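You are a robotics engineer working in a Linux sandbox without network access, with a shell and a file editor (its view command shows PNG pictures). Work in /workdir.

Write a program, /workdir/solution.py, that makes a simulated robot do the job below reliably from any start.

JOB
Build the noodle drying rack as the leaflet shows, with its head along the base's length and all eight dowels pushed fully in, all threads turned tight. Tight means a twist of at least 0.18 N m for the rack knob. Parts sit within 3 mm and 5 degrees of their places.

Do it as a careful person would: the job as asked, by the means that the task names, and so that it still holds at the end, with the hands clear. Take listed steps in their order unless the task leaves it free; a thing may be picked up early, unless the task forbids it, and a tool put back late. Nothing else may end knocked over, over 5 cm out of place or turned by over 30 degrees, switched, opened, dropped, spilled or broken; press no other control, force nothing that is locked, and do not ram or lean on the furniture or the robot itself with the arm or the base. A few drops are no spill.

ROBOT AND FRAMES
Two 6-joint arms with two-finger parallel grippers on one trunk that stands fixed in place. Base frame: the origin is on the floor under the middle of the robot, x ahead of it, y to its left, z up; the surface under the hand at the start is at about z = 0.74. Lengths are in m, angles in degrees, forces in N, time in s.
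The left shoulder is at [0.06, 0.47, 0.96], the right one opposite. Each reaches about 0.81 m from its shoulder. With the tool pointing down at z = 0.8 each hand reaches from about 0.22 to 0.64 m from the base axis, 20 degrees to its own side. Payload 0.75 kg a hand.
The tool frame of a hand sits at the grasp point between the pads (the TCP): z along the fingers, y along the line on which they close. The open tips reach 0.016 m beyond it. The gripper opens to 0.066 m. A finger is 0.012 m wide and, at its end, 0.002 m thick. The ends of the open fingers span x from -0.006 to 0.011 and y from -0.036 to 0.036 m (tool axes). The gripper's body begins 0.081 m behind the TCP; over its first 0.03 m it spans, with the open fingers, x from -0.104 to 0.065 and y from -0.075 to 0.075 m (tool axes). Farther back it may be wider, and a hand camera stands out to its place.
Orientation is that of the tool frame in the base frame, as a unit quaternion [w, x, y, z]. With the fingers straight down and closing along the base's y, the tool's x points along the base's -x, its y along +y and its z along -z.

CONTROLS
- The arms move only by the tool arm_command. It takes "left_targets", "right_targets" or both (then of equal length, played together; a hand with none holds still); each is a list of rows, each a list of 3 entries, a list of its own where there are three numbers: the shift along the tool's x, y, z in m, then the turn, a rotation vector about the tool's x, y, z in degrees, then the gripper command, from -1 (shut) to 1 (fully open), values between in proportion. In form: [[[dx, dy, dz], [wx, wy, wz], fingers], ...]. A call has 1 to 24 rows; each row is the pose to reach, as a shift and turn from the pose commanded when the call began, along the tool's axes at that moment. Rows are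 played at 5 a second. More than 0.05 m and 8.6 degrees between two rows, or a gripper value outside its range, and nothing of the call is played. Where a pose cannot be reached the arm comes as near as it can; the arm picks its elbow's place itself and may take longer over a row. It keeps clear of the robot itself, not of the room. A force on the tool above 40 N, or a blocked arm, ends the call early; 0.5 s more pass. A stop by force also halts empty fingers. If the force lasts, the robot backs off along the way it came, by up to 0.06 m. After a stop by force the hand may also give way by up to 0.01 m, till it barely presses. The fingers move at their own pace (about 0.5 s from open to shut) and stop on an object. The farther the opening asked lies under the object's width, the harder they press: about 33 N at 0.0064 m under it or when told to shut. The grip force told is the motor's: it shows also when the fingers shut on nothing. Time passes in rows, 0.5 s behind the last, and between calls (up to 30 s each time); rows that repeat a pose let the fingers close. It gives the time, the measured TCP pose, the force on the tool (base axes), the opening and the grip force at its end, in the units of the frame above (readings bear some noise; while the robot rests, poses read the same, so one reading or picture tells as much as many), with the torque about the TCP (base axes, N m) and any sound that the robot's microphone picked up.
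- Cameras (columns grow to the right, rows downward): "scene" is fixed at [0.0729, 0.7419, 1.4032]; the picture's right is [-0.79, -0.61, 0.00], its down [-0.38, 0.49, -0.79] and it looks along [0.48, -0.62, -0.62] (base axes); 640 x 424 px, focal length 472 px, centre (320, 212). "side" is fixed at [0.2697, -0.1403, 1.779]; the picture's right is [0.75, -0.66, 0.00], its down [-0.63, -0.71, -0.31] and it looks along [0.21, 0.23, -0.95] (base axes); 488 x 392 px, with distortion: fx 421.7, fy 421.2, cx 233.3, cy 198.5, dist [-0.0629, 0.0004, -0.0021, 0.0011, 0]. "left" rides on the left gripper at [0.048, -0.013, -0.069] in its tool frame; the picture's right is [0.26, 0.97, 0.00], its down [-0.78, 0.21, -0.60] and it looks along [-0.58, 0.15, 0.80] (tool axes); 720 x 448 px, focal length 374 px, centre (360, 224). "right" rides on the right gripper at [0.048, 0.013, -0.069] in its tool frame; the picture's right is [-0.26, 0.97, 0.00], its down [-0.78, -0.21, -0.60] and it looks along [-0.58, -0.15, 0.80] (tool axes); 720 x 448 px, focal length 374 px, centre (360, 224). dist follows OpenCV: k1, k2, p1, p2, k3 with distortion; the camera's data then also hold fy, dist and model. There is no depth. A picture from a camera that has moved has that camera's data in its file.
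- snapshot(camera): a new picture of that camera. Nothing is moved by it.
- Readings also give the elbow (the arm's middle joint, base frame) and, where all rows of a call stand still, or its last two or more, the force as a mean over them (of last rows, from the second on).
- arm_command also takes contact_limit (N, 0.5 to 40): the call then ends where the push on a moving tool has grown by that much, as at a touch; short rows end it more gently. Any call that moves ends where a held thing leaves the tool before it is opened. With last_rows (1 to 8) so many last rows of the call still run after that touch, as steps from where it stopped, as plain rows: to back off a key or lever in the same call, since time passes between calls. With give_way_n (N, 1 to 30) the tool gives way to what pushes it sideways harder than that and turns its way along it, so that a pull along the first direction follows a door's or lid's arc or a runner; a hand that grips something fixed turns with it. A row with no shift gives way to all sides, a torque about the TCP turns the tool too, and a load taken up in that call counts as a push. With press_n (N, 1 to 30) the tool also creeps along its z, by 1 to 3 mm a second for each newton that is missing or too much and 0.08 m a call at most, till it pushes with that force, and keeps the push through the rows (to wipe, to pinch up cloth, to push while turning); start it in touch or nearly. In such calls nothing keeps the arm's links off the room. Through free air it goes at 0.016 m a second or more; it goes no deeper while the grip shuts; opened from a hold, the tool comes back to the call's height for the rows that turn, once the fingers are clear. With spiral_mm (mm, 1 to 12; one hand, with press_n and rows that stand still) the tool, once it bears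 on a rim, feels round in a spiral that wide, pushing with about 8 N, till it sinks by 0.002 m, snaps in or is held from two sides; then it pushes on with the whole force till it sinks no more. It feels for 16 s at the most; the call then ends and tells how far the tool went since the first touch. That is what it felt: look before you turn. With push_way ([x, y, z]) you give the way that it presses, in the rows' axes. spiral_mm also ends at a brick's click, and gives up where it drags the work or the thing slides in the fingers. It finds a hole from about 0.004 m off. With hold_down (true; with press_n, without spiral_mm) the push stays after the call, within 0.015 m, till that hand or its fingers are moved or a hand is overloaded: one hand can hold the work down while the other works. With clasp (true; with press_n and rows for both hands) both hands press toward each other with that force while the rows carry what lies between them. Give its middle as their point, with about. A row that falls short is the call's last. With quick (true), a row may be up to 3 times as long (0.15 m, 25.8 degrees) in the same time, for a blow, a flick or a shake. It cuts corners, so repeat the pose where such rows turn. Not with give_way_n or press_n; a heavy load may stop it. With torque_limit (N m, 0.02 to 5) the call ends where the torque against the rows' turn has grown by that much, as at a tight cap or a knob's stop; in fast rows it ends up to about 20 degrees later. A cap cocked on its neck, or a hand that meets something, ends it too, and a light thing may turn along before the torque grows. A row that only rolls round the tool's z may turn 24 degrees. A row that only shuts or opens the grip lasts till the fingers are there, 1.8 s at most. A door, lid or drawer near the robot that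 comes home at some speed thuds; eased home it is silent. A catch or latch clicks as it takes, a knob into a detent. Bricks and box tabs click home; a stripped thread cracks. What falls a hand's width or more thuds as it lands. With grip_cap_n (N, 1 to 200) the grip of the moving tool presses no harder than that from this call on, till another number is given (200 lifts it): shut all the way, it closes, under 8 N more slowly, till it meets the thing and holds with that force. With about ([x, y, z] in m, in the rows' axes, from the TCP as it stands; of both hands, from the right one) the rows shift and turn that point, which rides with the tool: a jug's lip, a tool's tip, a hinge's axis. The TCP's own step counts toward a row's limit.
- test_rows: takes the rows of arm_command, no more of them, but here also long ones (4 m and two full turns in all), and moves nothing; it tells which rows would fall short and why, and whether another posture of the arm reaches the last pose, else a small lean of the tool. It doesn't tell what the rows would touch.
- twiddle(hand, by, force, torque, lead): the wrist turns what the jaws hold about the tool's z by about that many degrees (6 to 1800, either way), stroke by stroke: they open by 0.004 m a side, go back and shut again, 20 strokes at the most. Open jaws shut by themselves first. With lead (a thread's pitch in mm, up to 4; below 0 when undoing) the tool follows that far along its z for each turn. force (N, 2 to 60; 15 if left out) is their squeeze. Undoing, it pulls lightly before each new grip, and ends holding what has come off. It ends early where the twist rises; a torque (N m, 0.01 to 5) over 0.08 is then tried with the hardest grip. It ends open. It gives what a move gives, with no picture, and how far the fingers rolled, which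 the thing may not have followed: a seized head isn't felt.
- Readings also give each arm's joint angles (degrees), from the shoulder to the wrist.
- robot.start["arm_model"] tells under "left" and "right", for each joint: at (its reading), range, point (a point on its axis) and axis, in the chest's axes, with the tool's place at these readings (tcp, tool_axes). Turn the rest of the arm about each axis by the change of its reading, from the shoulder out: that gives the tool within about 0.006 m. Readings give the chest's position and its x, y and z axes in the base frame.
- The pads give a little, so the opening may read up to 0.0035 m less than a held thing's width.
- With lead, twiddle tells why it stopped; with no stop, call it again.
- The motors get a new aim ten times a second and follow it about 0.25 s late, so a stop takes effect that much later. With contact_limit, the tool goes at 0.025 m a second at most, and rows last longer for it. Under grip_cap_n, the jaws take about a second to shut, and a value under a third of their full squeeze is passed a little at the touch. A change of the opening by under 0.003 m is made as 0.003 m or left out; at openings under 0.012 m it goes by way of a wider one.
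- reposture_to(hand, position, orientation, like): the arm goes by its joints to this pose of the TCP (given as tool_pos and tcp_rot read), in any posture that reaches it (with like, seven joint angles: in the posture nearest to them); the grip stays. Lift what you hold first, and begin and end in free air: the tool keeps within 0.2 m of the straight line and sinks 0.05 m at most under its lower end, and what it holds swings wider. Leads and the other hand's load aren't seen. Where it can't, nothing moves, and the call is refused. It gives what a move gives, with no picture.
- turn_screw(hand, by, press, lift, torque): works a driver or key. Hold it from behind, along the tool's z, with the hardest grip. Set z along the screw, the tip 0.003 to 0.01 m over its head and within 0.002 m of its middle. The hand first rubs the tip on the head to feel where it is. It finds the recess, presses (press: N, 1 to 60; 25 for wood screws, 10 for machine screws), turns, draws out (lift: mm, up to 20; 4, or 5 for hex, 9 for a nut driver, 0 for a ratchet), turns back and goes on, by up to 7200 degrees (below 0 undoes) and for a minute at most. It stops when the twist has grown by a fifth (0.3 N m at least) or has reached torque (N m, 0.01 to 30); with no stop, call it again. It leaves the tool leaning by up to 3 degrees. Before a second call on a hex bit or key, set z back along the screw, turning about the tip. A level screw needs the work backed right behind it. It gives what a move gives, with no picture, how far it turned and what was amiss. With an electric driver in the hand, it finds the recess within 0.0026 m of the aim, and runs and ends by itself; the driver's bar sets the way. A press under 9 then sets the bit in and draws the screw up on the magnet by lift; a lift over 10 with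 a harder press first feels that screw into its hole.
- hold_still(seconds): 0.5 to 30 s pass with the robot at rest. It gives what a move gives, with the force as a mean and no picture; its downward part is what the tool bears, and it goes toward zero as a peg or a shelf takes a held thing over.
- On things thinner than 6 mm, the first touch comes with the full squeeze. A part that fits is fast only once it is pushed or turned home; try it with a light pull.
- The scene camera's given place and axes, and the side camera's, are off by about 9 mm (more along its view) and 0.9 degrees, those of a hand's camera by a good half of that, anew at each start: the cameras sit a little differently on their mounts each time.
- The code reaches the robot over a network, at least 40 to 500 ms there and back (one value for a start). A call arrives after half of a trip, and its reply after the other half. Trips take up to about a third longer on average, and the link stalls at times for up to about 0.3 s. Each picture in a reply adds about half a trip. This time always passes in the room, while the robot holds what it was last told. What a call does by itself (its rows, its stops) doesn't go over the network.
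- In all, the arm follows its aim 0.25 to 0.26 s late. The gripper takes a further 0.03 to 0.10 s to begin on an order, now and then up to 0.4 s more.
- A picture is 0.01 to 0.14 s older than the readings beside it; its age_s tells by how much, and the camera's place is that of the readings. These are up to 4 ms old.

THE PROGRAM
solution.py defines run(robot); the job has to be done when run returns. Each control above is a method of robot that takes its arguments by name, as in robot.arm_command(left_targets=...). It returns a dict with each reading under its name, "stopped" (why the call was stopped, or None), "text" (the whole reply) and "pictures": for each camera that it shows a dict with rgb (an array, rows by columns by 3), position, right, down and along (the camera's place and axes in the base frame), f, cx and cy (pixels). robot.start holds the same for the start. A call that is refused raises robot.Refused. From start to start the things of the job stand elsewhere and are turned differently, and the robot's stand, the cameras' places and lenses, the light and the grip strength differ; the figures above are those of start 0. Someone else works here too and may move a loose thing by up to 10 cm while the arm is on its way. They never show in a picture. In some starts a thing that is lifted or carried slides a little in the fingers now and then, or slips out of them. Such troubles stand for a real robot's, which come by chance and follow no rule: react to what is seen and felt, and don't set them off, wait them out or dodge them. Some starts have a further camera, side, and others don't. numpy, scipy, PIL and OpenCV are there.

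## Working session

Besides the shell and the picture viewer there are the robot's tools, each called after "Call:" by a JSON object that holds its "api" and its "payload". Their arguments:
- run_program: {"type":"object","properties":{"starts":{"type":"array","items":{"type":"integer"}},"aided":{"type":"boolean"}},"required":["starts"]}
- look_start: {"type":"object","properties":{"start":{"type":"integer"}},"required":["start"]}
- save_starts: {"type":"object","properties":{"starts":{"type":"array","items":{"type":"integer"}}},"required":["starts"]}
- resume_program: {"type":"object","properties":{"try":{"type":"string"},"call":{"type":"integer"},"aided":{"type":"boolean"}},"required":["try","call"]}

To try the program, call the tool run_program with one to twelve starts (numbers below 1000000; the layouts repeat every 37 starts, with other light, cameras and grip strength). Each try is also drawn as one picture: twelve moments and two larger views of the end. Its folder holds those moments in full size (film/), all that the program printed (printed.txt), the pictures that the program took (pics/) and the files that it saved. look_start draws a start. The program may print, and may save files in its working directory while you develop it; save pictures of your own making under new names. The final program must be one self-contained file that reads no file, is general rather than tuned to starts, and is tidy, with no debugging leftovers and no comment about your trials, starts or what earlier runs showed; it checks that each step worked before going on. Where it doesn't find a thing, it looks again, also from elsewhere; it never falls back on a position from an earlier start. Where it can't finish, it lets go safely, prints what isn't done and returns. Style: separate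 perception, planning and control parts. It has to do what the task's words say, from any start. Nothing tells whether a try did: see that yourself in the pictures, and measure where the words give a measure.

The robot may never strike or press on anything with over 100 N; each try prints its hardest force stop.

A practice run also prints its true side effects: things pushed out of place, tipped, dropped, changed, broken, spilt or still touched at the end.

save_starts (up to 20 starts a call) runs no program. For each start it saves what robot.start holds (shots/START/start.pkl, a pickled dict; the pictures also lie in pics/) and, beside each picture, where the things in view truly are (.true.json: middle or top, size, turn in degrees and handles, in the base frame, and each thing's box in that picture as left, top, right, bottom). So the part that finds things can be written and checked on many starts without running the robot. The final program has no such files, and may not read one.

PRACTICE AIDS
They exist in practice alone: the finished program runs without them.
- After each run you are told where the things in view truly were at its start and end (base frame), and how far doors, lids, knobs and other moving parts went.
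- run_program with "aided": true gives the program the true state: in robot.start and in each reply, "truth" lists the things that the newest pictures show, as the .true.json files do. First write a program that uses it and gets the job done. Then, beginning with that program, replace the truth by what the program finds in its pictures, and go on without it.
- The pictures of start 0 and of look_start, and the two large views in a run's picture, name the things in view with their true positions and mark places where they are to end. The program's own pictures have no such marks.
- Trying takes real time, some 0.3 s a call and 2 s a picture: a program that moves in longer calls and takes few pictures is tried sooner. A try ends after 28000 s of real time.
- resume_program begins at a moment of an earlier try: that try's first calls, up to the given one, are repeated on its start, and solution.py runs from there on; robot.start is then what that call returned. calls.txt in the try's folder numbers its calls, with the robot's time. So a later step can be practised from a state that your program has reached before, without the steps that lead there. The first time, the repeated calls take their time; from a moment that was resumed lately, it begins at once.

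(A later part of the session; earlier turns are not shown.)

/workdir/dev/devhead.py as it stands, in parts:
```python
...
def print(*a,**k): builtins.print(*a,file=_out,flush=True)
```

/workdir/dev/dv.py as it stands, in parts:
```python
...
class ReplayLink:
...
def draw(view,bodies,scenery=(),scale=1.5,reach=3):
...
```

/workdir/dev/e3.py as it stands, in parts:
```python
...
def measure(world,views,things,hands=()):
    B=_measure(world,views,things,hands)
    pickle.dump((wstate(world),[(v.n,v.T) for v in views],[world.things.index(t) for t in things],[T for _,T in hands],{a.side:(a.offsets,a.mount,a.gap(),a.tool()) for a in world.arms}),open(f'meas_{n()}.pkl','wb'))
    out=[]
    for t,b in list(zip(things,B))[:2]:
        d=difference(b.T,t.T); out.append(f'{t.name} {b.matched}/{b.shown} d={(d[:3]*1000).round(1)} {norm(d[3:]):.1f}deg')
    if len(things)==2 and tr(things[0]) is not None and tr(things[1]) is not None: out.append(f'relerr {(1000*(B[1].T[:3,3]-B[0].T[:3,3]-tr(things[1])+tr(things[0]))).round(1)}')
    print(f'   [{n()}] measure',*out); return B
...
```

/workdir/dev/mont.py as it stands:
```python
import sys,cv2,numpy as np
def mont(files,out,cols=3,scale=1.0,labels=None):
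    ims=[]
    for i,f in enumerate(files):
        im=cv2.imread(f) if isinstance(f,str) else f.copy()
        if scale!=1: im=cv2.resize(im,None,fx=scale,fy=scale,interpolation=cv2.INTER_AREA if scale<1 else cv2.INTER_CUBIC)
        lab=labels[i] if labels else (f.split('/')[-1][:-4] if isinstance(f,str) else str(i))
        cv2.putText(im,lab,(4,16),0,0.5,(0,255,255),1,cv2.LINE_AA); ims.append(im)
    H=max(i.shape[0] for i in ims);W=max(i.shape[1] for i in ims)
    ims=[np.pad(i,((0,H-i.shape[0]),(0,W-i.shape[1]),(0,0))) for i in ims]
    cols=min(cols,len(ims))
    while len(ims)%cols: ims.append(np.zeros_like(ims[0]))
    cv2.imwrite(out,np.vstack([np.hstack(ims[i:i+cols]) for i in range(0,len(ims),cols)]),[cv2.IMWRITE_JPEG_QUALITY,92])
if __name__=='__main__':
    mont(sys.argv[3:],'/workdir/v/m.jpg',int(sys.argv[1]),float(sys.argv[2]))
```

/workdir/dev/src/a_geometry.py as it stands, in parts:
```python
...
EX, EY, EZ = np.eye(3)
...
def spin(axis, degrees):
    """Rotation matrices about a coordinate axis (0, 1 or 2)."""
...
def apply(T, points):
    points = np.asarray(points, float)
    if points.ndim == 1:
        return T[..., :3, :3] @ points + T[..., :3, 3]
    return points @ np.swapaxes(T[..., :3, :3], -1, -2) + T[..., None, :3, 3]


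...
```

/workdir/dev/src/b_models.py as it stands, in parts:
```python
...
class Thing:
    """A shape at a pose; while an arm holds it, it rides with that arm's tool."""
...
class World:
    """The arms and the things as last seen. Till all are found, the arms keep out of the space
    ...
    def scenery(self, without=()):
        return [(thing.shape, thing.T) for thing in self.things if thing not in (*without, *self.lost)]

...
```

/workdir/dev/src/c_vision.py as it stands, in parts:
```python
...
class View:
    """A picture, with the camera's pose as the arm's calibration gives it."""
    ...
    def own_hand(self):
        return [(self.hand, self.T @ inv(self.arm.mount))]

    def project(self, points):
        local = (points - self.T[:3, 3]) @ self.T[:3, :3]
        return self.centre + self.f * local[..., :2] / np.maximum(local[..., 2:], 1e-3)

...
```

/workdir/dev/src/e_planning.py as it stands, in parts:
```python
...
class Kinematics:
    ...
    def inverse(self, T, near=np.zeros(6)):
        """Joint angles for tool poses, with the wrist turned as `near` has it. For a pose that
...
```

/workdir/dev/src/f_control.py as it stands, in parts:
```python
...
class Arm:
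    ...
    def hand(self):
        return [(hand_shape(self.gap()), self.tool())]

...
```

```bash
cd /workdir; cat runs/028_start0/out.txt | cut -c1-200
```

```text
== 8 dowel 2 into the left side call 357 t=784.2 real 0
   [359] measure dowel 58/59 d=[0.2 2.3 0.3] 0.1deg dowel rest 58/62 d=[ 1.5 -0.4  0.2] 0.1deg
   [357-365] take dowel left cost 0.5 gap 0.0108
   [369] measure head 76/76 d=[ 0.5 -1.1  0.6] 0.9deg dowel 54/62 d=[-0.2 -2.2 -1. ] 0.3deg relerr [-0.4  2.7 -1.8]
   [365-372] line_up [28.82  0.66]
   [372-373] advance False want 16 got [21.17  4.86]
   [375] measure head 78/81 d=[ 3.  -3.  -0.5] 0.6deg dowel 45/51 d=[-0.1 -0.   0.3] 0.8deg relerr [ 0.2  2.3 -0.5]
   [375-375] inspect [24.27  1.  ]
dowel 2 into the left side: the dowel missed its hole
   [380] measure head 69/70 d=[-2.7  2.3 -0.7] 0.7deg dowel 55/62 d=[-0.  -0.8  0. ] 0.0deg relerr [-1.7  1.9  0.2]
   [376-384] line_up [27.99  0.52]
   [384-385] advance True want 16 got [18.91  3.09]
   [387] measure head 74/77 d=[1.9 0.1 0.1] 0.3deg dowel 43/50 d=[ 0.   0.  -0.1] 0.3deg relerr [-0.2  2.4 -0.4]
   [387-387] inspect [18.79  1.06]
   [389] measure head 115/130 d=[-2.   0.6  0.3] 0.8deg
       [  4.3  -1.7  -0.1   0.1 -13.7] [-2.7 -2.   0.5  0.4  1.4]
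       [  9.4  -2.1  -0.3   0.2 -13.5] [-1.5 -1.4  0.5  0.3  3.6]
       [ 12.6   0.7  -1.    0.3 -18.7] [ 1.5  1.1 -0.2  0.4  6.8]
       [ 12.7   0.4  -1.    0.3 -14.9] [1.5 1.9 0.3 0.4 4.6]
       [ 12.4  -0.4  -0.5   0.6 -24.4] [1.4 1.8 0.4 0.4 9. ]
       [ 12.4  -0.3  -0.6   0.5 -15.9] [ 1.5  1.8  0.5  0.4 10.9]
       [13.4  0.9 -1.5  0.2 -9.9] [ 1.2  1.3  0.6  0.3 12.7]
       [ 15.3  -1.2  -1.5   0.2 -16.8] [ 0.1  0.4  1.2  0.4 16.1]
       [ 17.6  -0.7   0.5   0.4 -30.9] [-0.1 -1.2  0.9  0.4 17.5]
       [ 20.6  -0.6   0.1   0.3 -31.2] [ 0.6 -1.3  0.6  0.2 18.6]
       [ 22.1  -1.1   0.2   0.3 -26.6] [ 0.5 -1.4  0.6  0.2 18.3]
       [ 23.3  -1.1  -0.4   0.3 -31.3] [ 0.4 -1.5  0.7  0.2 16. ]
       [ 28.3  -2.1   0.    0.5 -31.1] [-0.7 -2.   0.5  0.4 19.1]
       [30.5  0.6 -0.2  0.3  3.7] [-0.5 -0.6  0.7  0.3 -0.6]
   [406] press (np.float64(0.02679076741228495), 22) [30.5  0.6 -0.2] [-0.5 -0.6  0.7]
   [412] measure head 52/76 d=[-0.4  1.1 -0.4] 0.2deg dowel 72/77 d=[-0.6  1.4 -1.5] 0.7deg relerr [-0.7 -0.8  0.9]
   [412-412] inspect [0.18 1.19]
== 9 dowel 3 into the left side call 412 t=876.3 real 78
   [414] measure dowel 56/58 d=[2.6 1.4 0.4] 0.1deg dowel rest 52/60 d=[ 2.2  0.5 -0.1] 0.1deg
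   [412-420] take dowel left cost 0.0 gap 0.0108
   [424] measure head 115/116 d=[ 0.5 -0.9 -0.1] 0.3deg dowel 46/55 d=[-0.3 -1.4 -0.8] 0.7deg relerr [-0.1  2.1  0.8]
   [420-429] line_up [27.99  0.39]
   [429-430] advance True want 16 got [16.03  1.02]
   [432] measure head 115/119 d=[-0.5 -1.  -0.4] 1.1deg dowel 31/35 d=[-0.  -0.   0.2] 1.2deg relerr [-0.3  2.7  1. ]
   [432-432] inspect [17.69  2.16]
   [434] measure head 106/133 d=[0.4 0.5 0.6] 0.3deg
       [ 2.2 -1.5  0.3  0.2 -3.2] [-0.7 -1.1 -0.1  0.2 -0.5]
       [  4.6  -1.1   0.4   0.3 -10.9] [-0.8 -1.3  0.1  0.3 -0.2]
       [  5.4  -0.3   0.7   0.2 -12.7] [-0.3 -0.7 -0.3  0.1  3.7]
       [  7.8  -2.1   0.3   0.4 -14.9] [ 0.1 -0.4 -0.4  0.2  5.9]
       [  8.9  -0.9   0.4   0.2 -14.4] [ 0.5 -0.2 -0.2  0.2  5.1]
       [ 10.7  -1.2   0.2   0.4 -15.8] [ 0.5 -0.2 -0.1  0.1  8.3]
       [ 12.3  -1.1   0.1   0.3 -20. ] [ 0.7 -0.  -0.1  0.3 10. ]
       [ 12.5  -0.2  -0.8   0.3 -23.2] [ 0.9  0.6 -0.1  0.3 12.1]
       [ 13.2   0.5  -1.2   0.2 -26.9] [ 1.3  0.  -0.2  0.3 15.8]
       [ 13.6   0.2  -1.1   0.1 -23.3] [-0.3  0.2  1.3  0.3 15.9]
       [ 16.8   0.2  -0.4   0.3 -28. ] [-0.3  0.1  1.3  0.3 14.9]
       [ 18.5   0.2  -0.7   0.3 -28.1] [ 0.1  0.2  0.9  0.3 18.5]
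       [ 21.6  -1.5  -0.2   0.3 -30.5] [-0.2 -0.3  0.8  0.1 22.4]
       [ 24.9  -0.3   0.3   0.2 -31.9] [-0.3 -0.4  1.   0.1 22.3]
       [ 28.4   0.5   0.6   0.1 -31.6] [ 0.5 -0.2  0.4  0.2 22.5]
       [28.7  1.9  0.9  0.4  6.8] [ 0.2  0.1  0.3  0.3 -0.4]
   [453] press (np.float64(0.02569372806200407), 22) [28.7  1.9  0.9] [0.2 0.1 0.3]
   [459] measure head 63/92 d=[-0.8  0.8  0. ] 0.7deg dowel 75/76 d=[ 1.4 -0.3 -1.6] 0.4deg relerr [-1.3 -3.   0.6]
   [459-459] inspect [-1.4   1.94]
== 10 dowel 4 into the left side call 459 t=960.5 real 148
   [462] measure dowel 60/61 d=[0.4 1.  0.5] 0.2deg dowel rest 61/68 d=[1.3 0.2 0.4] 0.2deg relerr [ 0.6 -2.5 -1.4]
   [459-466] take dowel left cost 0.1 gap 0.0108
   [470] measure head 134/138 d=[ 0.6 -0.6 -0.4] 0.3deg dowel 60/64 d=[-0.3 -1.2 -1.7] 0.6deg relerr [-1.1  2.7  0.4]
   [466-474] line_up [27.1   0.54]
   [474-475] advance True want 16 got [17.53  1.04]
   [477] measure head 135/141 d=[ 0.2 -0.7 -0.6] 0.9deg dowel 44/48 d=[-0.  -0.   0.1] 0.1deg relerr [-1.6  2.7  1.5]
   [477-477] inspect [19.5   0.77]
   [479] measure head 126/137 d=[-0.1  0.5  0.5] 0.3deg
       [ 0.5 -1.  -0.3  0.3 -8.8] [-1.  -1.3  0.1  0.2  0.1]
       [  4.   -2.4  -0.6   0.3 -11. ] [-1.8 -1.8  0.7  0.2  4.8]
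       [  8.7  -2.2  -0.7   0.3 -10.9] [-2.1 -1.6  1.   0.2  2.6]
       [ 12.6  -0.2   0.4   0.2 -16.3] [-0.8  0.6  0.9  0.3  5.8]
       [ 13.5  -0.7   0.2   0.3 -17.7] [0.1 2.  1.  0.3 7. ]
       [ 14.3  -0.5  -0.    0.3 -18.6] [1.1 1.7 0.3 0.4 9.2]
       [ 14.4  -0.2   0.1   0.4 -18.5] [ 1.2  1.6  0.2  0.4 16.8]
       [ 14.5   0.3   0.3   0.5 -19.1] [ 1.1  1.5  0.2  0.4 18.1]
       [ 14.6   0.4   0.3   0.1 -25.1] [ 0.7  0.8  0.4  0.  17.9]
       [ 15.5  -0.6   0.3   0.4 -28.6] [-0.8 -1.6  0.2  0.3 19.8]
       [ 17.6  -0.6  -1.1   0.1 -29.1] [-1.6 -1.4  0.7  0.3 18.2]
       [ 21.7  -0.9   0.3   0.4 -30.3] [-0.6 -1.   0.2  0.1 21.7]
       [ 25.4  -0.3   0.8   0.4 -30.6] [-0.8 -1.2  0.3  0.2 20.5]
       [ 29.7  -0.5   0.5   0.6 -31.6] [-1.  -1.2  0.5  0.2 21.3]
       [31.2  0.8  1.2  0.2  0.5] [0.1 0.2 0.4 0.2 1.2]
   [496] press (np.float64(0.027495188026756733), 22) [31.2  0.8  1.2] [0.1 0.2 0.4]
   [502] measure head 63/96 d=[-0.4  0.9  0.2] 0.9deg dowel 47/51 d=[ 2.1  1.1 -2.2] 0.4deg relerr [-0.5 -2.7 -0.3]
   [502-502] inspect [-0.98  2.75]
== 11 dowel 1 into the right side call 502 t=1038.7 real 214
   [505] measure dowel 59/63 d=[-2.   1.6  2.1] 0.2deg dowel rest 42/44 d=[-0.4 -1.4  0.2] 0.4deg
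   [502-511] take dowel right cost 0.5 gap 0.0108
   [517] measure head 77/90 d=[-0.6 -0.4  0.6] 0.1deg dowel 61/62 d=[-0.3  2.4 -1.9] 0.2deg relerr [ 1.6 -0.4 -0.8]
   [511-521] line_up [27.99  0.36]
   [521-522] advance True want 16 got [18.34  1.6 ]
   [524] measure head 67/87 d=[1.1 6.6 0.9] 0.7deg dowel 61/62 d=[-0.   0.   0.2] 0.5deg relerr [ 2.3 -1.4 -1.4]
   [524-524] inspect [24.34  2.23]
dowel 1 into the right side: the dowel missed its hole
   [529] measure head 70/83 d=[-0.2 -5.5 -0.9] 0.4deg dowel 61/68 d=[ 0.1  0.7 -0.3] 0.1deg relerr [ 1.4 -0.6 -0.5]
   [525-532] line_up [27.64  0.41]
   [532-533] advance True want 16 got [15.54  1.1 ]
   [535] measure head 88/98 d=[ 0.5 -0.4 -0.1] 0.2deg dowel 55/58 d=[-0.   0.   0.2] 0.2deg relerr [ 0.5 -0.4  0.1]
   [535-535] inspect [15.45  0.16]
   [537] measure head 59/73 d=[-0.8  1.1 -0.3] 0.2deg
       [ 2.9  1.8  0.6  0.1 -5.5] [-2.5  2.7  0.4  0.4 -1.1]
       [ 8.9  2.   0.7  0.4 -5.1] [-2.3  2.9  1.5  0.5 10.3]
       [13.9 -0.7 -0.4  0.3 -8.8] [ 0.9 -1.8  2.5  0.2  8.7]
       [ 14.4  -0.7  -0.3   0.2 -10.8] [ 1.6 -2.9  2.8  0.5 -1.7]
       [ 14.7  -0.2  -0.5   0.1 -10.4] [ 1.7 -2.4 -0.6  0.6 -2.8]
       [ 14.7  -0.2  -0.3   0.2 -15.1] [ 1.8 -1.6 -1.3  0.2 -0.2]
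       [ 14.7  -0.6  -0.5   0.4 -15.7] [ 1.6 -0.3 -1.7  0.3 13.9]
       [ 14.7  -0.6  -0.5   0.4 -17.1] [ 1.7 -0.1 -1.6  0.3 12.4]
       [ 15.5  -0.8  -0.5   0.2 -16.6] [-0.7  1.5 -1.5  0.2 10.6]
       [ 18.2   0.9  -0.5   0.3 -19.4] [-0.9  1.6 -1.4  0.2 18. ]
       [ 19.8   1.4  -0.1   0.1 -25.1] [-0.8  1.8 -1.2  0.4 21.4]
       [ 22.1   1.3  -0.3   0.1 -24.9] [-1.5  1.8  3.3  0.3 24.5]
       [23.4  0.9  0.5  0.   0.8] [-0.8  0.3  1.6  0.3  0.8]
   [557] press (np.float64(0.023450670591956782), 22) [23.4  0.9  0.5] [-0.8  0.3  1.6]
   [563] measure head 46/69 d=[ 1.7 -1.5 -0.4] 0.6deg dowel 69/76 d=[ 0.7 -1.2 -1.9] 1.0deg relerr [0.1 2.4 0.7]
   [563-563] inspect [-1.12  1.09]
== 12 dowel 2 into the right side call 563 t=1145.9 real 312
   [565] measure dowel 60/60 d=[ 0.9 -2.6 -0.4] 0.3deg dowel rest 15/42 d=[-1.8  1.8  0.1] 0.4deg
   [563-573] take dowel right cost 1.8 gap 0.0108
   [578] measure head 106/120 d=[-1.   0.4  0.8] 0.0deg dowel 52/60 d=[-0.3  0.1 -1.5] 1.8deg relerr [ 0.1 -1.1 -0.7]
   [573-580] line_up [28.23  0.23]
   [580-581] advance True want 16 got [17.62  2.52]
   [583] measure head 55/69 d=[0.5 4.8 1.4] 0.6deg dowel 59/67 d=[ 0.   0.1 -0.1] 0.3deg relerr [ 2.5 -0.4 -1.8]
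   [583-583] inspect [22.51  2.72]
dowel 2 into the right side: the dowel missed its hole
   [588] measure head 98/110 d=[-0.4 -4.5 -1.9] 0.5deg dowel 50/59 d=[ 0.1  0.3 -0. ] 0.2deg relerr [ 1.5 -1.5  0.4]
   [584-590] line_up [28.43  0.43]
   [590-591] advance True want 16 got [17.77  1.05]
   [593] measure head 103/122 d=[1.3 5.5 1.1] 0.6deg dowel 49/57 d=[-0.1  0.   0.2] 0.3deg relerr [ 0.7  0.1 -1.2]
   [593-593] inspect [23.22  1.85]
dowel 2 into the right side: the dowel missed its hole
   [598] measure head 93/105 d=[-1.4 -5.6 -1.1] 0.5deg dowel 47/58 d=[ 0.1 -0.1 -0.3] 0.1deg relerr [ 1.7 -0.7 -0.3]
   [594-606] line_up [28.19  0.56]
   [606-607] advance True want 16 got [17.11  0.59]
   [609] measure head 97/109 d=[0.2 1.  0.5] 0.2deg dowel 46/53 d=[-0.  0.  0.] 0.1deg relerr [ 1.  -0.8  0.2]
   [609-609] inspect [18.19  0.09]
   [611] measure head 64/100 d=[-0.3  0.7 -0.6] 0.3deg
       [ 1.1  0.6  0.4  0.1 -5.3] [-1.6  2.4 -0.2  0.3  0.9]
       [ 5.5  0.4  0.7  0.2 -5.5] [-1.7  2.3 -0.   0.3 -3.4]
       [10.2  1.6  0.8  0.3 -6.4] [-1.   1.8  0.2  0.2  9. ]
       [14.2  1.3  0.7  0.2 -7.3] [-0.4  0.   1.8  0.1  6.2]
       [16.8 -0.6  0.6  0.3 -8.7] [ 2.2 -3.3  2.1  0.5  9.2]
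       [ 17.4  -1.1   0.5   0.5 -11.8] [ 2.7 -3.8  1.5  0.7  8.9]
       [ 17.4  -0.7   0.1   0.5 -14.1] [ 2.6 -3.2 -0.7  0.6  0.2]
       [ 17.2  -0.2  -0.2   0.4 -16.7] [ 2.4 -0.9 -2.9  0.4  2.3]
       [ 17.2  -0.3  -0.2   0.4 -20.3] [ 2.3  0.5 -2.8  0.4 18.3]
       [ 18.   -0.3  -0.3   0.3 -18. ] [ 1.3  2.2 -2.6  0.5 17.7]
       [ 18.   -0.7  -1.    0.3 -20.1] [-0.   1.5 -1.8  0.3 13.4]
       [ 21.3   1.3  -1.2   0.2 -22.4] [-2.4  5.  -0.7  0.4 18.6]
       [ 27.8   2.   -1.    0.5 -25.3] [-4.1  4.3  4.8  0.7 26.5]
       [32.4  0.5 -0.7  0.1  3.5] [-0.4 -0.1  2.8  0.3 -4.6]
   [628] press (np.float64(0.026188741052105967), 22) [32.4  0.5 -0.7] [-0.4 -0.1  2.8]
   [634] measure head 65/111 d=[ 0.3 -2.9 -0.8] 0.6deg dowel 46/62 d=[-0.8 -2.3 -1.4] 0.4deg relerr [-0.9  3.   2. ]
   [634-634] inspect [-0.74  0.5 ]
== 13 dowel 3 into the right side call 634 t=1264.4 real 429
   [636] measure dowel 59/61 d=[-0.9  0.1 -0.4] 0.3deg dowel rest 13/35 d=[-2.4  1.5 -0.1] 0.3deg
   [634-642] take dowel right cost 2.8 gap 0.0103
   [647] measure head 98/112 d=[-0.8  0.5  0.4] 0.1deg dowel 44/51 d=[-0.3  1.3 -1.5] 1.3deg relerr [ 1.3 -0.2 -0.5]
   [642-650] line_up [27.57  0.48]
   [650-651] advance True want 16 got [17.54  1.8 ]
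   [653] measure head 44/61 d=[0.7 5.2 0.8] 0.7deg dowel 46/51 d=[ 0.1  0.  -0.3] 0.7deg relerr [ 1.7  0.3 -1.1]
   [653-653] inspect [22.71  2.82]
dowel 3 into the right side: the dowel missed its hole
   [658] measure head 95/107 d=[-0.6 -4.1 -0.4] 0.6deg dowel 43/52 d=[-0.1  1.2  0.5] 0.2deg relerr [ 1.4 -1.  -0.3]
   [654-661] line_up [27.4   0.37]
   [661-662] advance True want 16 got [16.85  1.41]
   [664] measure head 96/113 d=[0.9 2.6 0.4] 0.6deg dowel 42/44 d=[ 0.   0.  -0.1] 0.4deg relerr [ 1.1  0.4 -0.9]
   [664-664] inspect [19.6   0.53]
   [666] measure head 69/93 d=[0.1 1.5 0. ] 0.4deg
       [ 1.3  0.7  0.3  0.2 -7. ] [-2.6  1.7  1.3  0.4 -1.8]
       [ 4.3  0.9  0.8  0.3 -7. ] [-2.2  1.5  1.   0.3  4.7]
       [ 8.6  0.7  0.7  0.7 -6.4] [-1.5  1.4  1.1  0.3  3.6]
       [12.1  0.8  0.5  0.4 -7.6] [-1.6  0.5  1.3  0.2  3.5]
       [17.7  0.3  0.6  0.3 -6.3] [-1.3 -0.9  1.8  0.4 -1.1]
       [ 20.5  -0.3  -0.    0.3 -12.4] [ 1.3 -5.2  1.5  0.6 -3.6]
       [ 21.2   0.1   0.2   0.3 -14.6] [ 1.9 -2.5  0.8  0.2 12.1]
       [ 21.1   0.1   0.    0.4 -18.4] [ 1.8 -2.6  0.8  0.2  6.1]
       [ 21.1  -0.1   0.    0.4 -19.7] [ 1.9 -1.4 -1.4  0.4  6.1]
       [ 21.6  -0.4  -0.2   0.4 -18.6] [ 1.7 -0.4 -2.1  0.3  8.3]
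       [ 21.7  -0.7  -0.9   0.4 -22.8] [ 0.3  0.9 -2.6  0.2 11.9]
       [ 23.7  -0.   -0.2   0.4 -21. ] [ 0.3  1.2 -2.7  0.2 17.1]
       [ 25.6   1.1  -1.4   0.5 -23.4] [ 0.4  1.9 -2.6  0.3 17.3]
       [ 27.9   0.5  -1.4   0.3 -25.7] [ 0.6  2.4 -2.5  0.5 17.4]
       [ 29.9  -0.8  -0.9   0.2 -26.9] [ 0.6  2.2 -2.2  0.4 18. ]
       [29.6 -0.8 -1.1  0.2  3. ] [ 0.1  0.7 -0.5  0.2  4.2]
   [684] press (np.float64(0.027600449978398008), 22) [29.6 -0.8 -1.1] [ 0.1  0.7 -0.5]
   [690] measure head 74/115 d=[ 0.4 -6.  -0.5] 1.0deg dowel 58/75 d=[-1.1 -2.9 -1.9] 2.3deg relerr [-1.5  4.   2.2]
   [690-690] inspect [-3.09  1.8 ]
== 14 dowel 4 into the right side call 690 t=1360.1 real 539
dowel 4 into the right side: there is no free spot for the dowel
dowel 4 into the right side: there is no free spot for the dowel
dowel 4 into the right side: there is no free spot for the dowel
dowel 4 into the right side: there is no free spot for the dowel
dowel 4 into the right side: there is no free spot for the dowel
Not done: dowel 4 into the right side and all that follows it.
```

View /workdir/runs/028_start0/film.png

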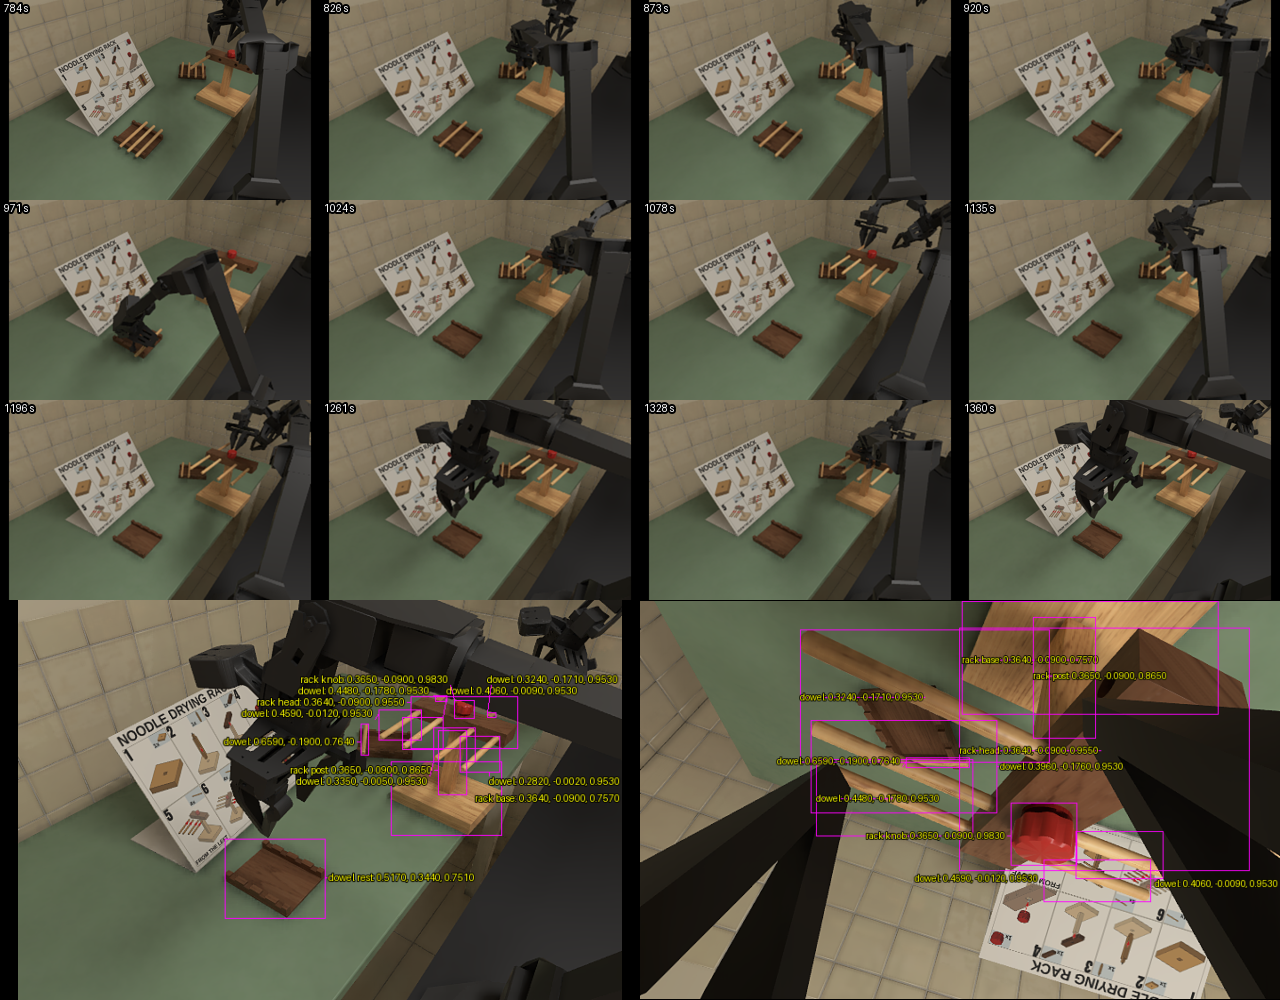

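```bash
cd /workdir/dev; cat > rp.py <<'EOF'
# replay of saved measurements
from dv import *
SH={x.name:x for x in World.COUNTS}
def rundir(r): return glob.glob(f'/workdir/runs/{int(r):03d}_*')[0]
class StillArm(Arm):
    def motors(s): return s.q
    def gap(s): return s.g
def load(r,n,kind='meas'):
    d=rundir(r); ws,vs,idx,hands,arms=pickle.load(open(f'{d}/{kind}_{n}.pkl','rb'))
    st0=pickle.load(open(sorted(glob.glob(d+'/state_*.pkl'))[0],'rb'))[0]
    link=ReplayLink(st0); A={}
    for h in('left','right'):
        a=A[h]=StillArm(link,h); a.offsets,a.mount,a.g,T=arms[h]; a.q=a.kin.inverse(T)-a.offsets
    W=World(list(A.values()))
    for name,T,local,h,fitted,lost in ws:
        t=Thing(SH[name],local); t.holder=A.get(h); W.things.append(t); W.fitted+=[t]*fitted; W.lost+=[t]*lost
    V=[]
    for k,T in vs:
        png,f,c,m,g,side=pickle.load(open(f'{d}/view_{k}.pkl','rb')); a=A[side]; q,g0=a.q,a.g; a.q,a.g=m,g
        v=View(a,dict(rgb=cv2.imdecode(png,1),f=f,cx=c[0]+.5,cy=c[1]+.5),np.zeros(3)); v.n=k; a.q,a.g=q,g0; V.append(v)
    things=[W.things[i] for i in idx]
    H=[h for a in W.arms for h in a.hand() if any(np.abs(h[1]-T).max()<1e-4 for T in hands)]
    return W,V,things,H
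def crop(im,v,p,half=60,scale=1.5):
    c=((v.project(p)+.5)*scale).astype(int); h=int(half*scale); im=np.pad(im,((h,h),(h,h),(0,0)))
    c=np.clip(c,0,[im.shape[1]-2*h,im.shape[0]-2*h]); return im[c[1]:c[1]+2*h,c[0]:c[0]+2*h]
def gam(im,g=.6): return (255*(im/255.)**g).astype(np.uint8)
EOF
cat > t11.py <<'EOF'
from rp import *
r=sys.argv[1]; ims=[];L=[]
for n in sys.argv[2:]:
    W,V,th,H=load(r,n); B=measure(W,V,th,H)
    for v in V:
        ims.append(gam(draw(v,B,W.scenery(th)+H,scale=1),.7)); L.append(f'{n} {v.arm.side}')
mont(ims,'/workdir/v/m.jpg',2,1,L)
EOF
export OMP_NUM_THREADS=1 OPENBLAS_NUM_THREADS=1; python3 t11.py 28 369 517 578; python3 -c "
from dl import *
D=things(0)
for k in D: print(k,D[k][0])"
```

```text
rack base {'name': 'rack base', 'centre': [0.478, 0.086, 0.757], 'size': [0.16, 0.2, 0.034], 'yaw': -163.0, 'tilt': 0, 'foot_top_z': [0.74, 0.774], 'box': [0, 0, 237, 115]}
rack post {'name': 'rack post', 'centre': [0.399, 0.37, 0.755], 'size': [0.03, 0.03, 0.234], 'yaw': 90.0, 'tilt': 90, 'foot_top_z': [0.74, 0.77], 'box': [310, 0, 536, 64]}
rack head {'name': 'rack head', 'centre': [0.366, -0.191, 0.755], 'size': [0.052, 0.212, 0.03], 'yaw': 4.0, 'tilt': 0, 'foot_top_z': [0.74, 0.77]}
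dowel {'name': 'dowel', 'centre': [0.456, 0.342, 0.764], 'size': [0.16, 0.012, 0.012], 'yaw': -88.0, 'tilt': 9, 'foot_top_z': [0.757, 0.771], 'box': [295, 54, 451, 97]}
rack knob {'name': 'rack knob', 'centre': [0.314, 0.091, 0.753], 'size': [0.036, 0.036, 0.026], 'yaw': 6.0, 'tilt': 0, 'foot_top_z': [0.74, 0.766]}
dowel rest {'name': 'dowel rest', 'centre': [0.512, 0.344, 0.751], 'size': [0.12, 0.152, 0.023], 'yaw': -88.0, 'tilt': 0, 'foot_top_z': [0.74, 0.763], 'box': [302, 37, 437, 191]}
```

View /workdir/v/m.jpg

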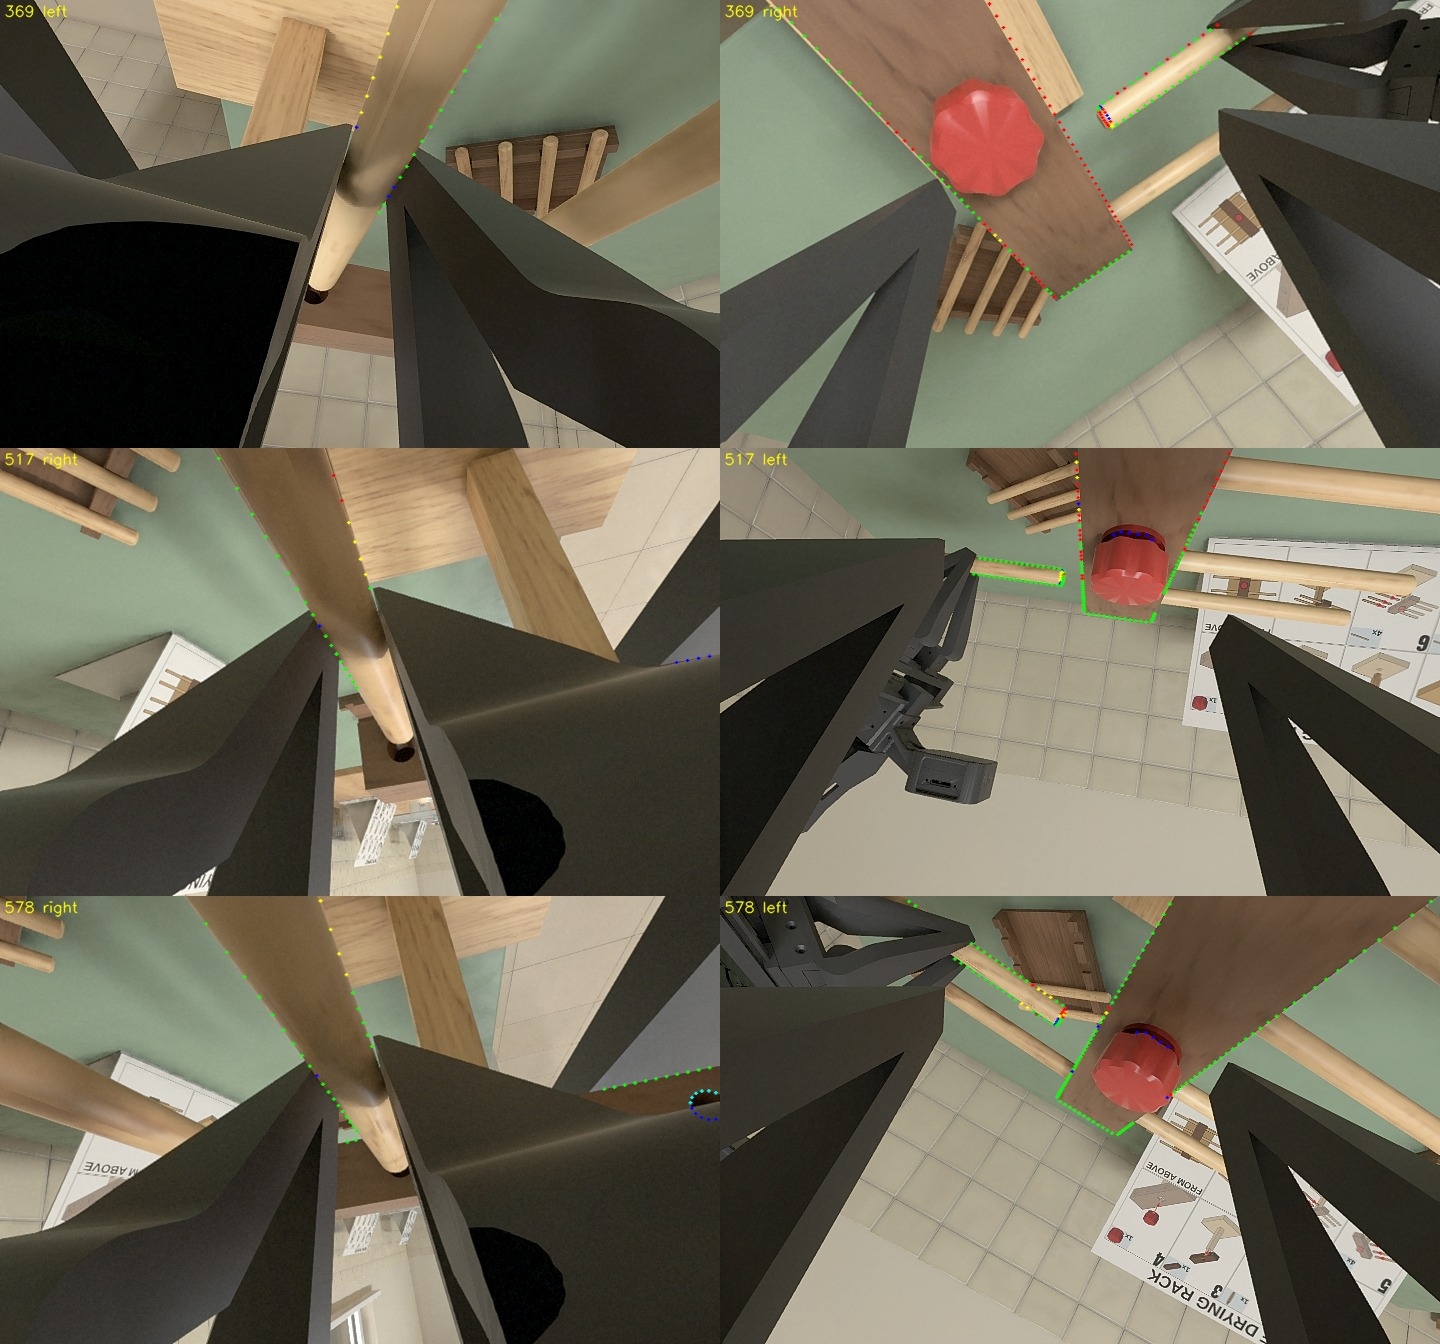

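```bash
cd /workdir/dev; cat > t12.py <<'EOF'
from rp import *
ims=[];L=[]
for r,n in ((28,369),(28,517),(28,389),(28,357+2)):
    W,V,th,H=load(r,n); v=V[0]; g=pickle.load(open(f'{rundir(r)}/view_{v.n}.pkl','rb'))[4]
    im=gam(np.clip(v.rgb,0,255).astype(np.uint8)[:,:,::-1],.5).copy(); T=v.own_hand()[0][1]
    bs=np.arange(0,.09,.005)
    for side in(-1,1):
      for sl,col in((0,(0,0,255)),(0.1,(0,255,0)),(0.2,(255,0,0))):
        for xs in (0.0088+0.204*bs,-0.001-0.363*bs):
            P=np.c_[xs,side*(g/2+sl*bs),0.016-bs]
            for p in v.project(apply(T,P)): cv2.circle(im,tuple((p*16).astype(int)),20,col,-1,cv2.LINE_AA,4)
    ims.append(im); L.append(f'{n} {g}')
mont(ims,'/workdir/v/m.jpg',2,1,L)
ims=[]
for r,n in ((28,369),(28,517),(28,578),(28,470),(28,424),(28,647)):
    W,V,th,H=load(r,n); B=measure(W,V,th,H)
    for v in V:
        im=cv2.resize(np.clip(v.rgb,0,255).astype(np.uint8)[:,:,::-1],None,fx=4,fy=4,interpolation=cv2.INTER_CUBIC)
        ims.append(gam(crop(im,v,apply(B[1].T,.085*EX),36,4),.7))
mont(ims,'/workdir/v/a.jpg',4,1)
EOF
export OMP_NUM_THREADS=1 OPENBLAS_NUM_THREADS=1; python3 t12.py
```

```text
(no output)
```

View /workdir/v/m.jpg

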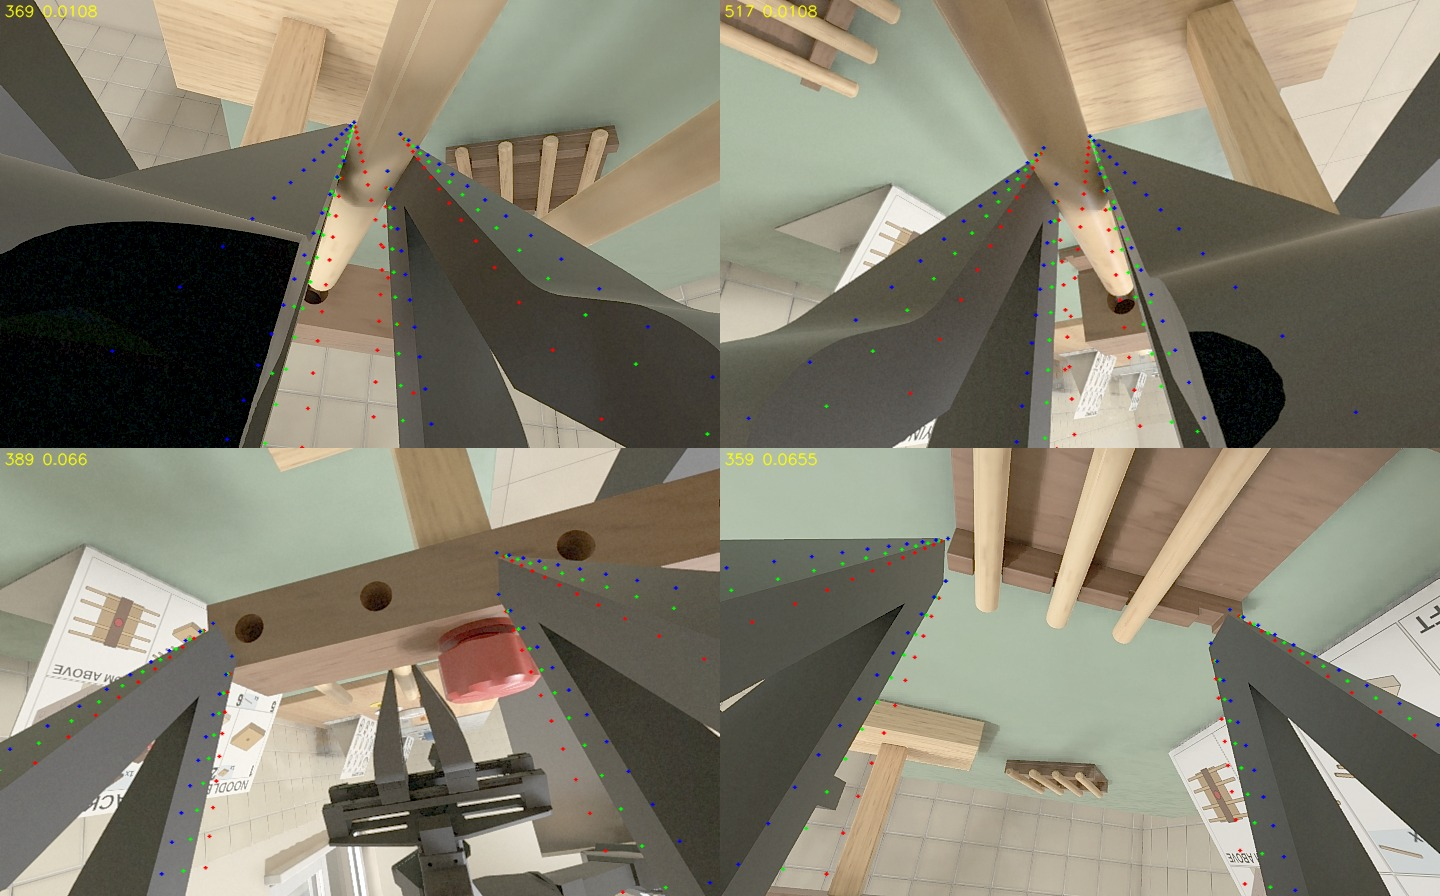

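View /workdir/v/a.jpg

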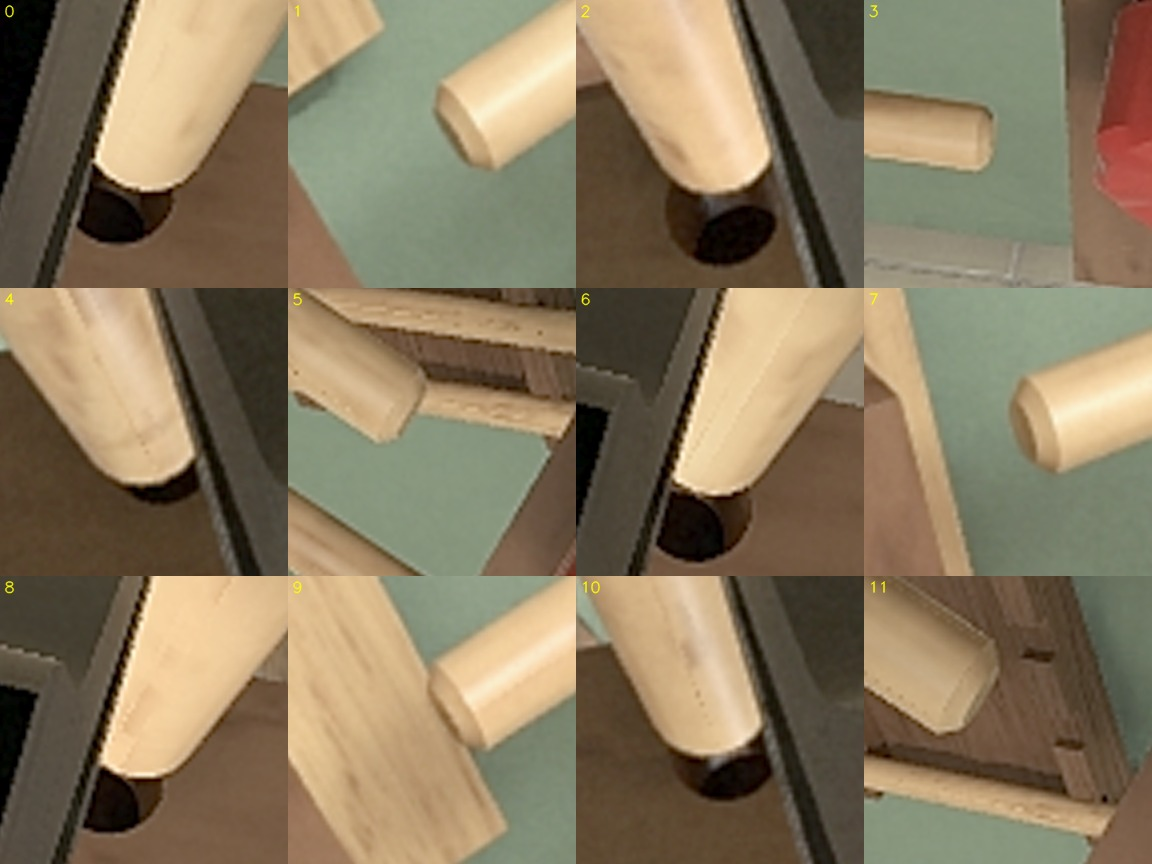

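```bash
cd /workdir/dev; ls ../runs; cat > t13.py <<'EOF'
from dl import *
for f in sorted(glob.glob('/workdir/runs/*/log.pkl')):
    try: X=pickle.load(open(f,'rb'))
    except Exception as e: print(f,e); continue
    def walk(x):
        if isinstance(x,dict):
            if 'truth' in x: yield x
        elif isinstance(x,(list,tuple)):
            for y in x: yield from walk(y)
    seq=[];snd=set()
    for r in walk(X):
        T=r['truth']; h=[t for t in T if t['name']=='rack head' and t['centre'][2]>.94]
        for l in r.get('text','').split('\n'):
            if 'sound' in l or 'click' in l or 'heard' in l: snd.add(l[:100])
        if not h: continue
        h=h[0]; ax=spin(2,h['yaw'])@EX
        ds=tuple(sorted(round(1000*(np.array(t['centre'])-h['centre'])@ax,1) for t in T if t['name']=='dowel' and abs(t['centre'][2]-.954)<.006))
        ds=tuple(d for d in ds if abs(d)<90)
        if ds and (not seq or seq[-1]!=ds): seq.append(ds)
    print(f,[list(map(float,s)) for s in seq[-6:]],snd)
EOF
python3 t13.py; cat ../start0/pics/000_scene.json | head -c 600
```

```text
003_start0
004_start0
005_start0
006_start0
007_start0
008_start0
009_start0
010_start0
011_start0
012_start0
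013_start0
014_start0
015_start0
016_start0
017_start0
018_start0
019_start0
020_start0
021_start1
021_start2
021_start3
021_start4
022_start0
022_start1
022_start2
022_start24
022_start3
022_start30
022_start5
022_start8
023_start2
024_start2
025_start0
026_start0
027_start0
028_start0
/workdir/runs/003_start0/log.pkl [] set()
/workdir/runs/004_start0/log.pkl [] set()
/workdir/runs/006_start0/log.pkl [] set()
/workdir/runs/007_start0/log.pkl [] set()
/workdir/runs/008_start0/log.pkl [] set()
/workdir/runs/009_start0/log.pkl [] set()
/workdir/runs/011_start0/log.pkl [] set()
/workdir/runs/015_start0/log.pkl [] set()
/workdir/runs/016_start0/log.pkl [] set()
/workdir/runs/017_start0/log.pkl [] set()
/workdir/runs/018_start0/log.pkl [] set()
/workdir/runs/019_start0/log.pkl [[-83.5], [-83.3], [-82.1], [-83.1], [-83.8], [-82.8]] set()
/workdir/runs/020_start0/log.pkl [] set()
/workdir/runs/022_start0/log.pkl [] set()
/workdir/runs/022_start1/log.pkl [] set()
/workdir/runs/022_start2/log.pkl [] set()
/workdir/runs/022_start24/log.pkl [] set()
/workdir/runs/022_start3/log.pkl [] set()
/workdir/runs/022_start30/log.pkl [] set()
/workdir/runs/022_start5/log.pkl [] set()
/workdir/runs/022_start8/log.pkl [] set()
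/workdir/runs/024_start2/log.pkl [] set()
/workdir/runs/025_start0/log.pkl [] set()
/workdir/runs/026_start0/log.pkl [[-83.4], [-83.3], [-83.4], [-83.3], [-82.8], [-82.9]] set()
/workdir/runs/027_start0/log.pkl [[-86.9], [-86.1], [-86.9], [-87.8], [-88.1], [-83.6]] set()
/workdir/runs/028_start0/log.pkl [[-83.6, -83.4, -83.1, -82.9, 83.0, 83.5, 84.2], [-83.6, -83.3, -83.0, -82.8, 82.0, 83.3, 83.5], [-83.6, -83.4, -82.1, -81.9, 83.0, 84.2, 84.5], [-84.6, -84.4, -83.1, -82.9, 82.0, 83.2, 83.5], [-83.5, -83.3, -83.0, -82.8, 83.0, 83.5, 84.3], [-83.6, -83.4, -83.1, -82.9, 83.0, 83.5, 84.2]] set()
{"position": [0.0729, 0.7419, 1.4032], "right": [-0.7904, -0.6126, 0.0], "down": [-0.379, 0.489, -0.7857], "along": [0.4813, -0.621, -0.6186], "f": 471.6, "cx": 320.0, "cy": 212.0, "age_s": 0.027}
```

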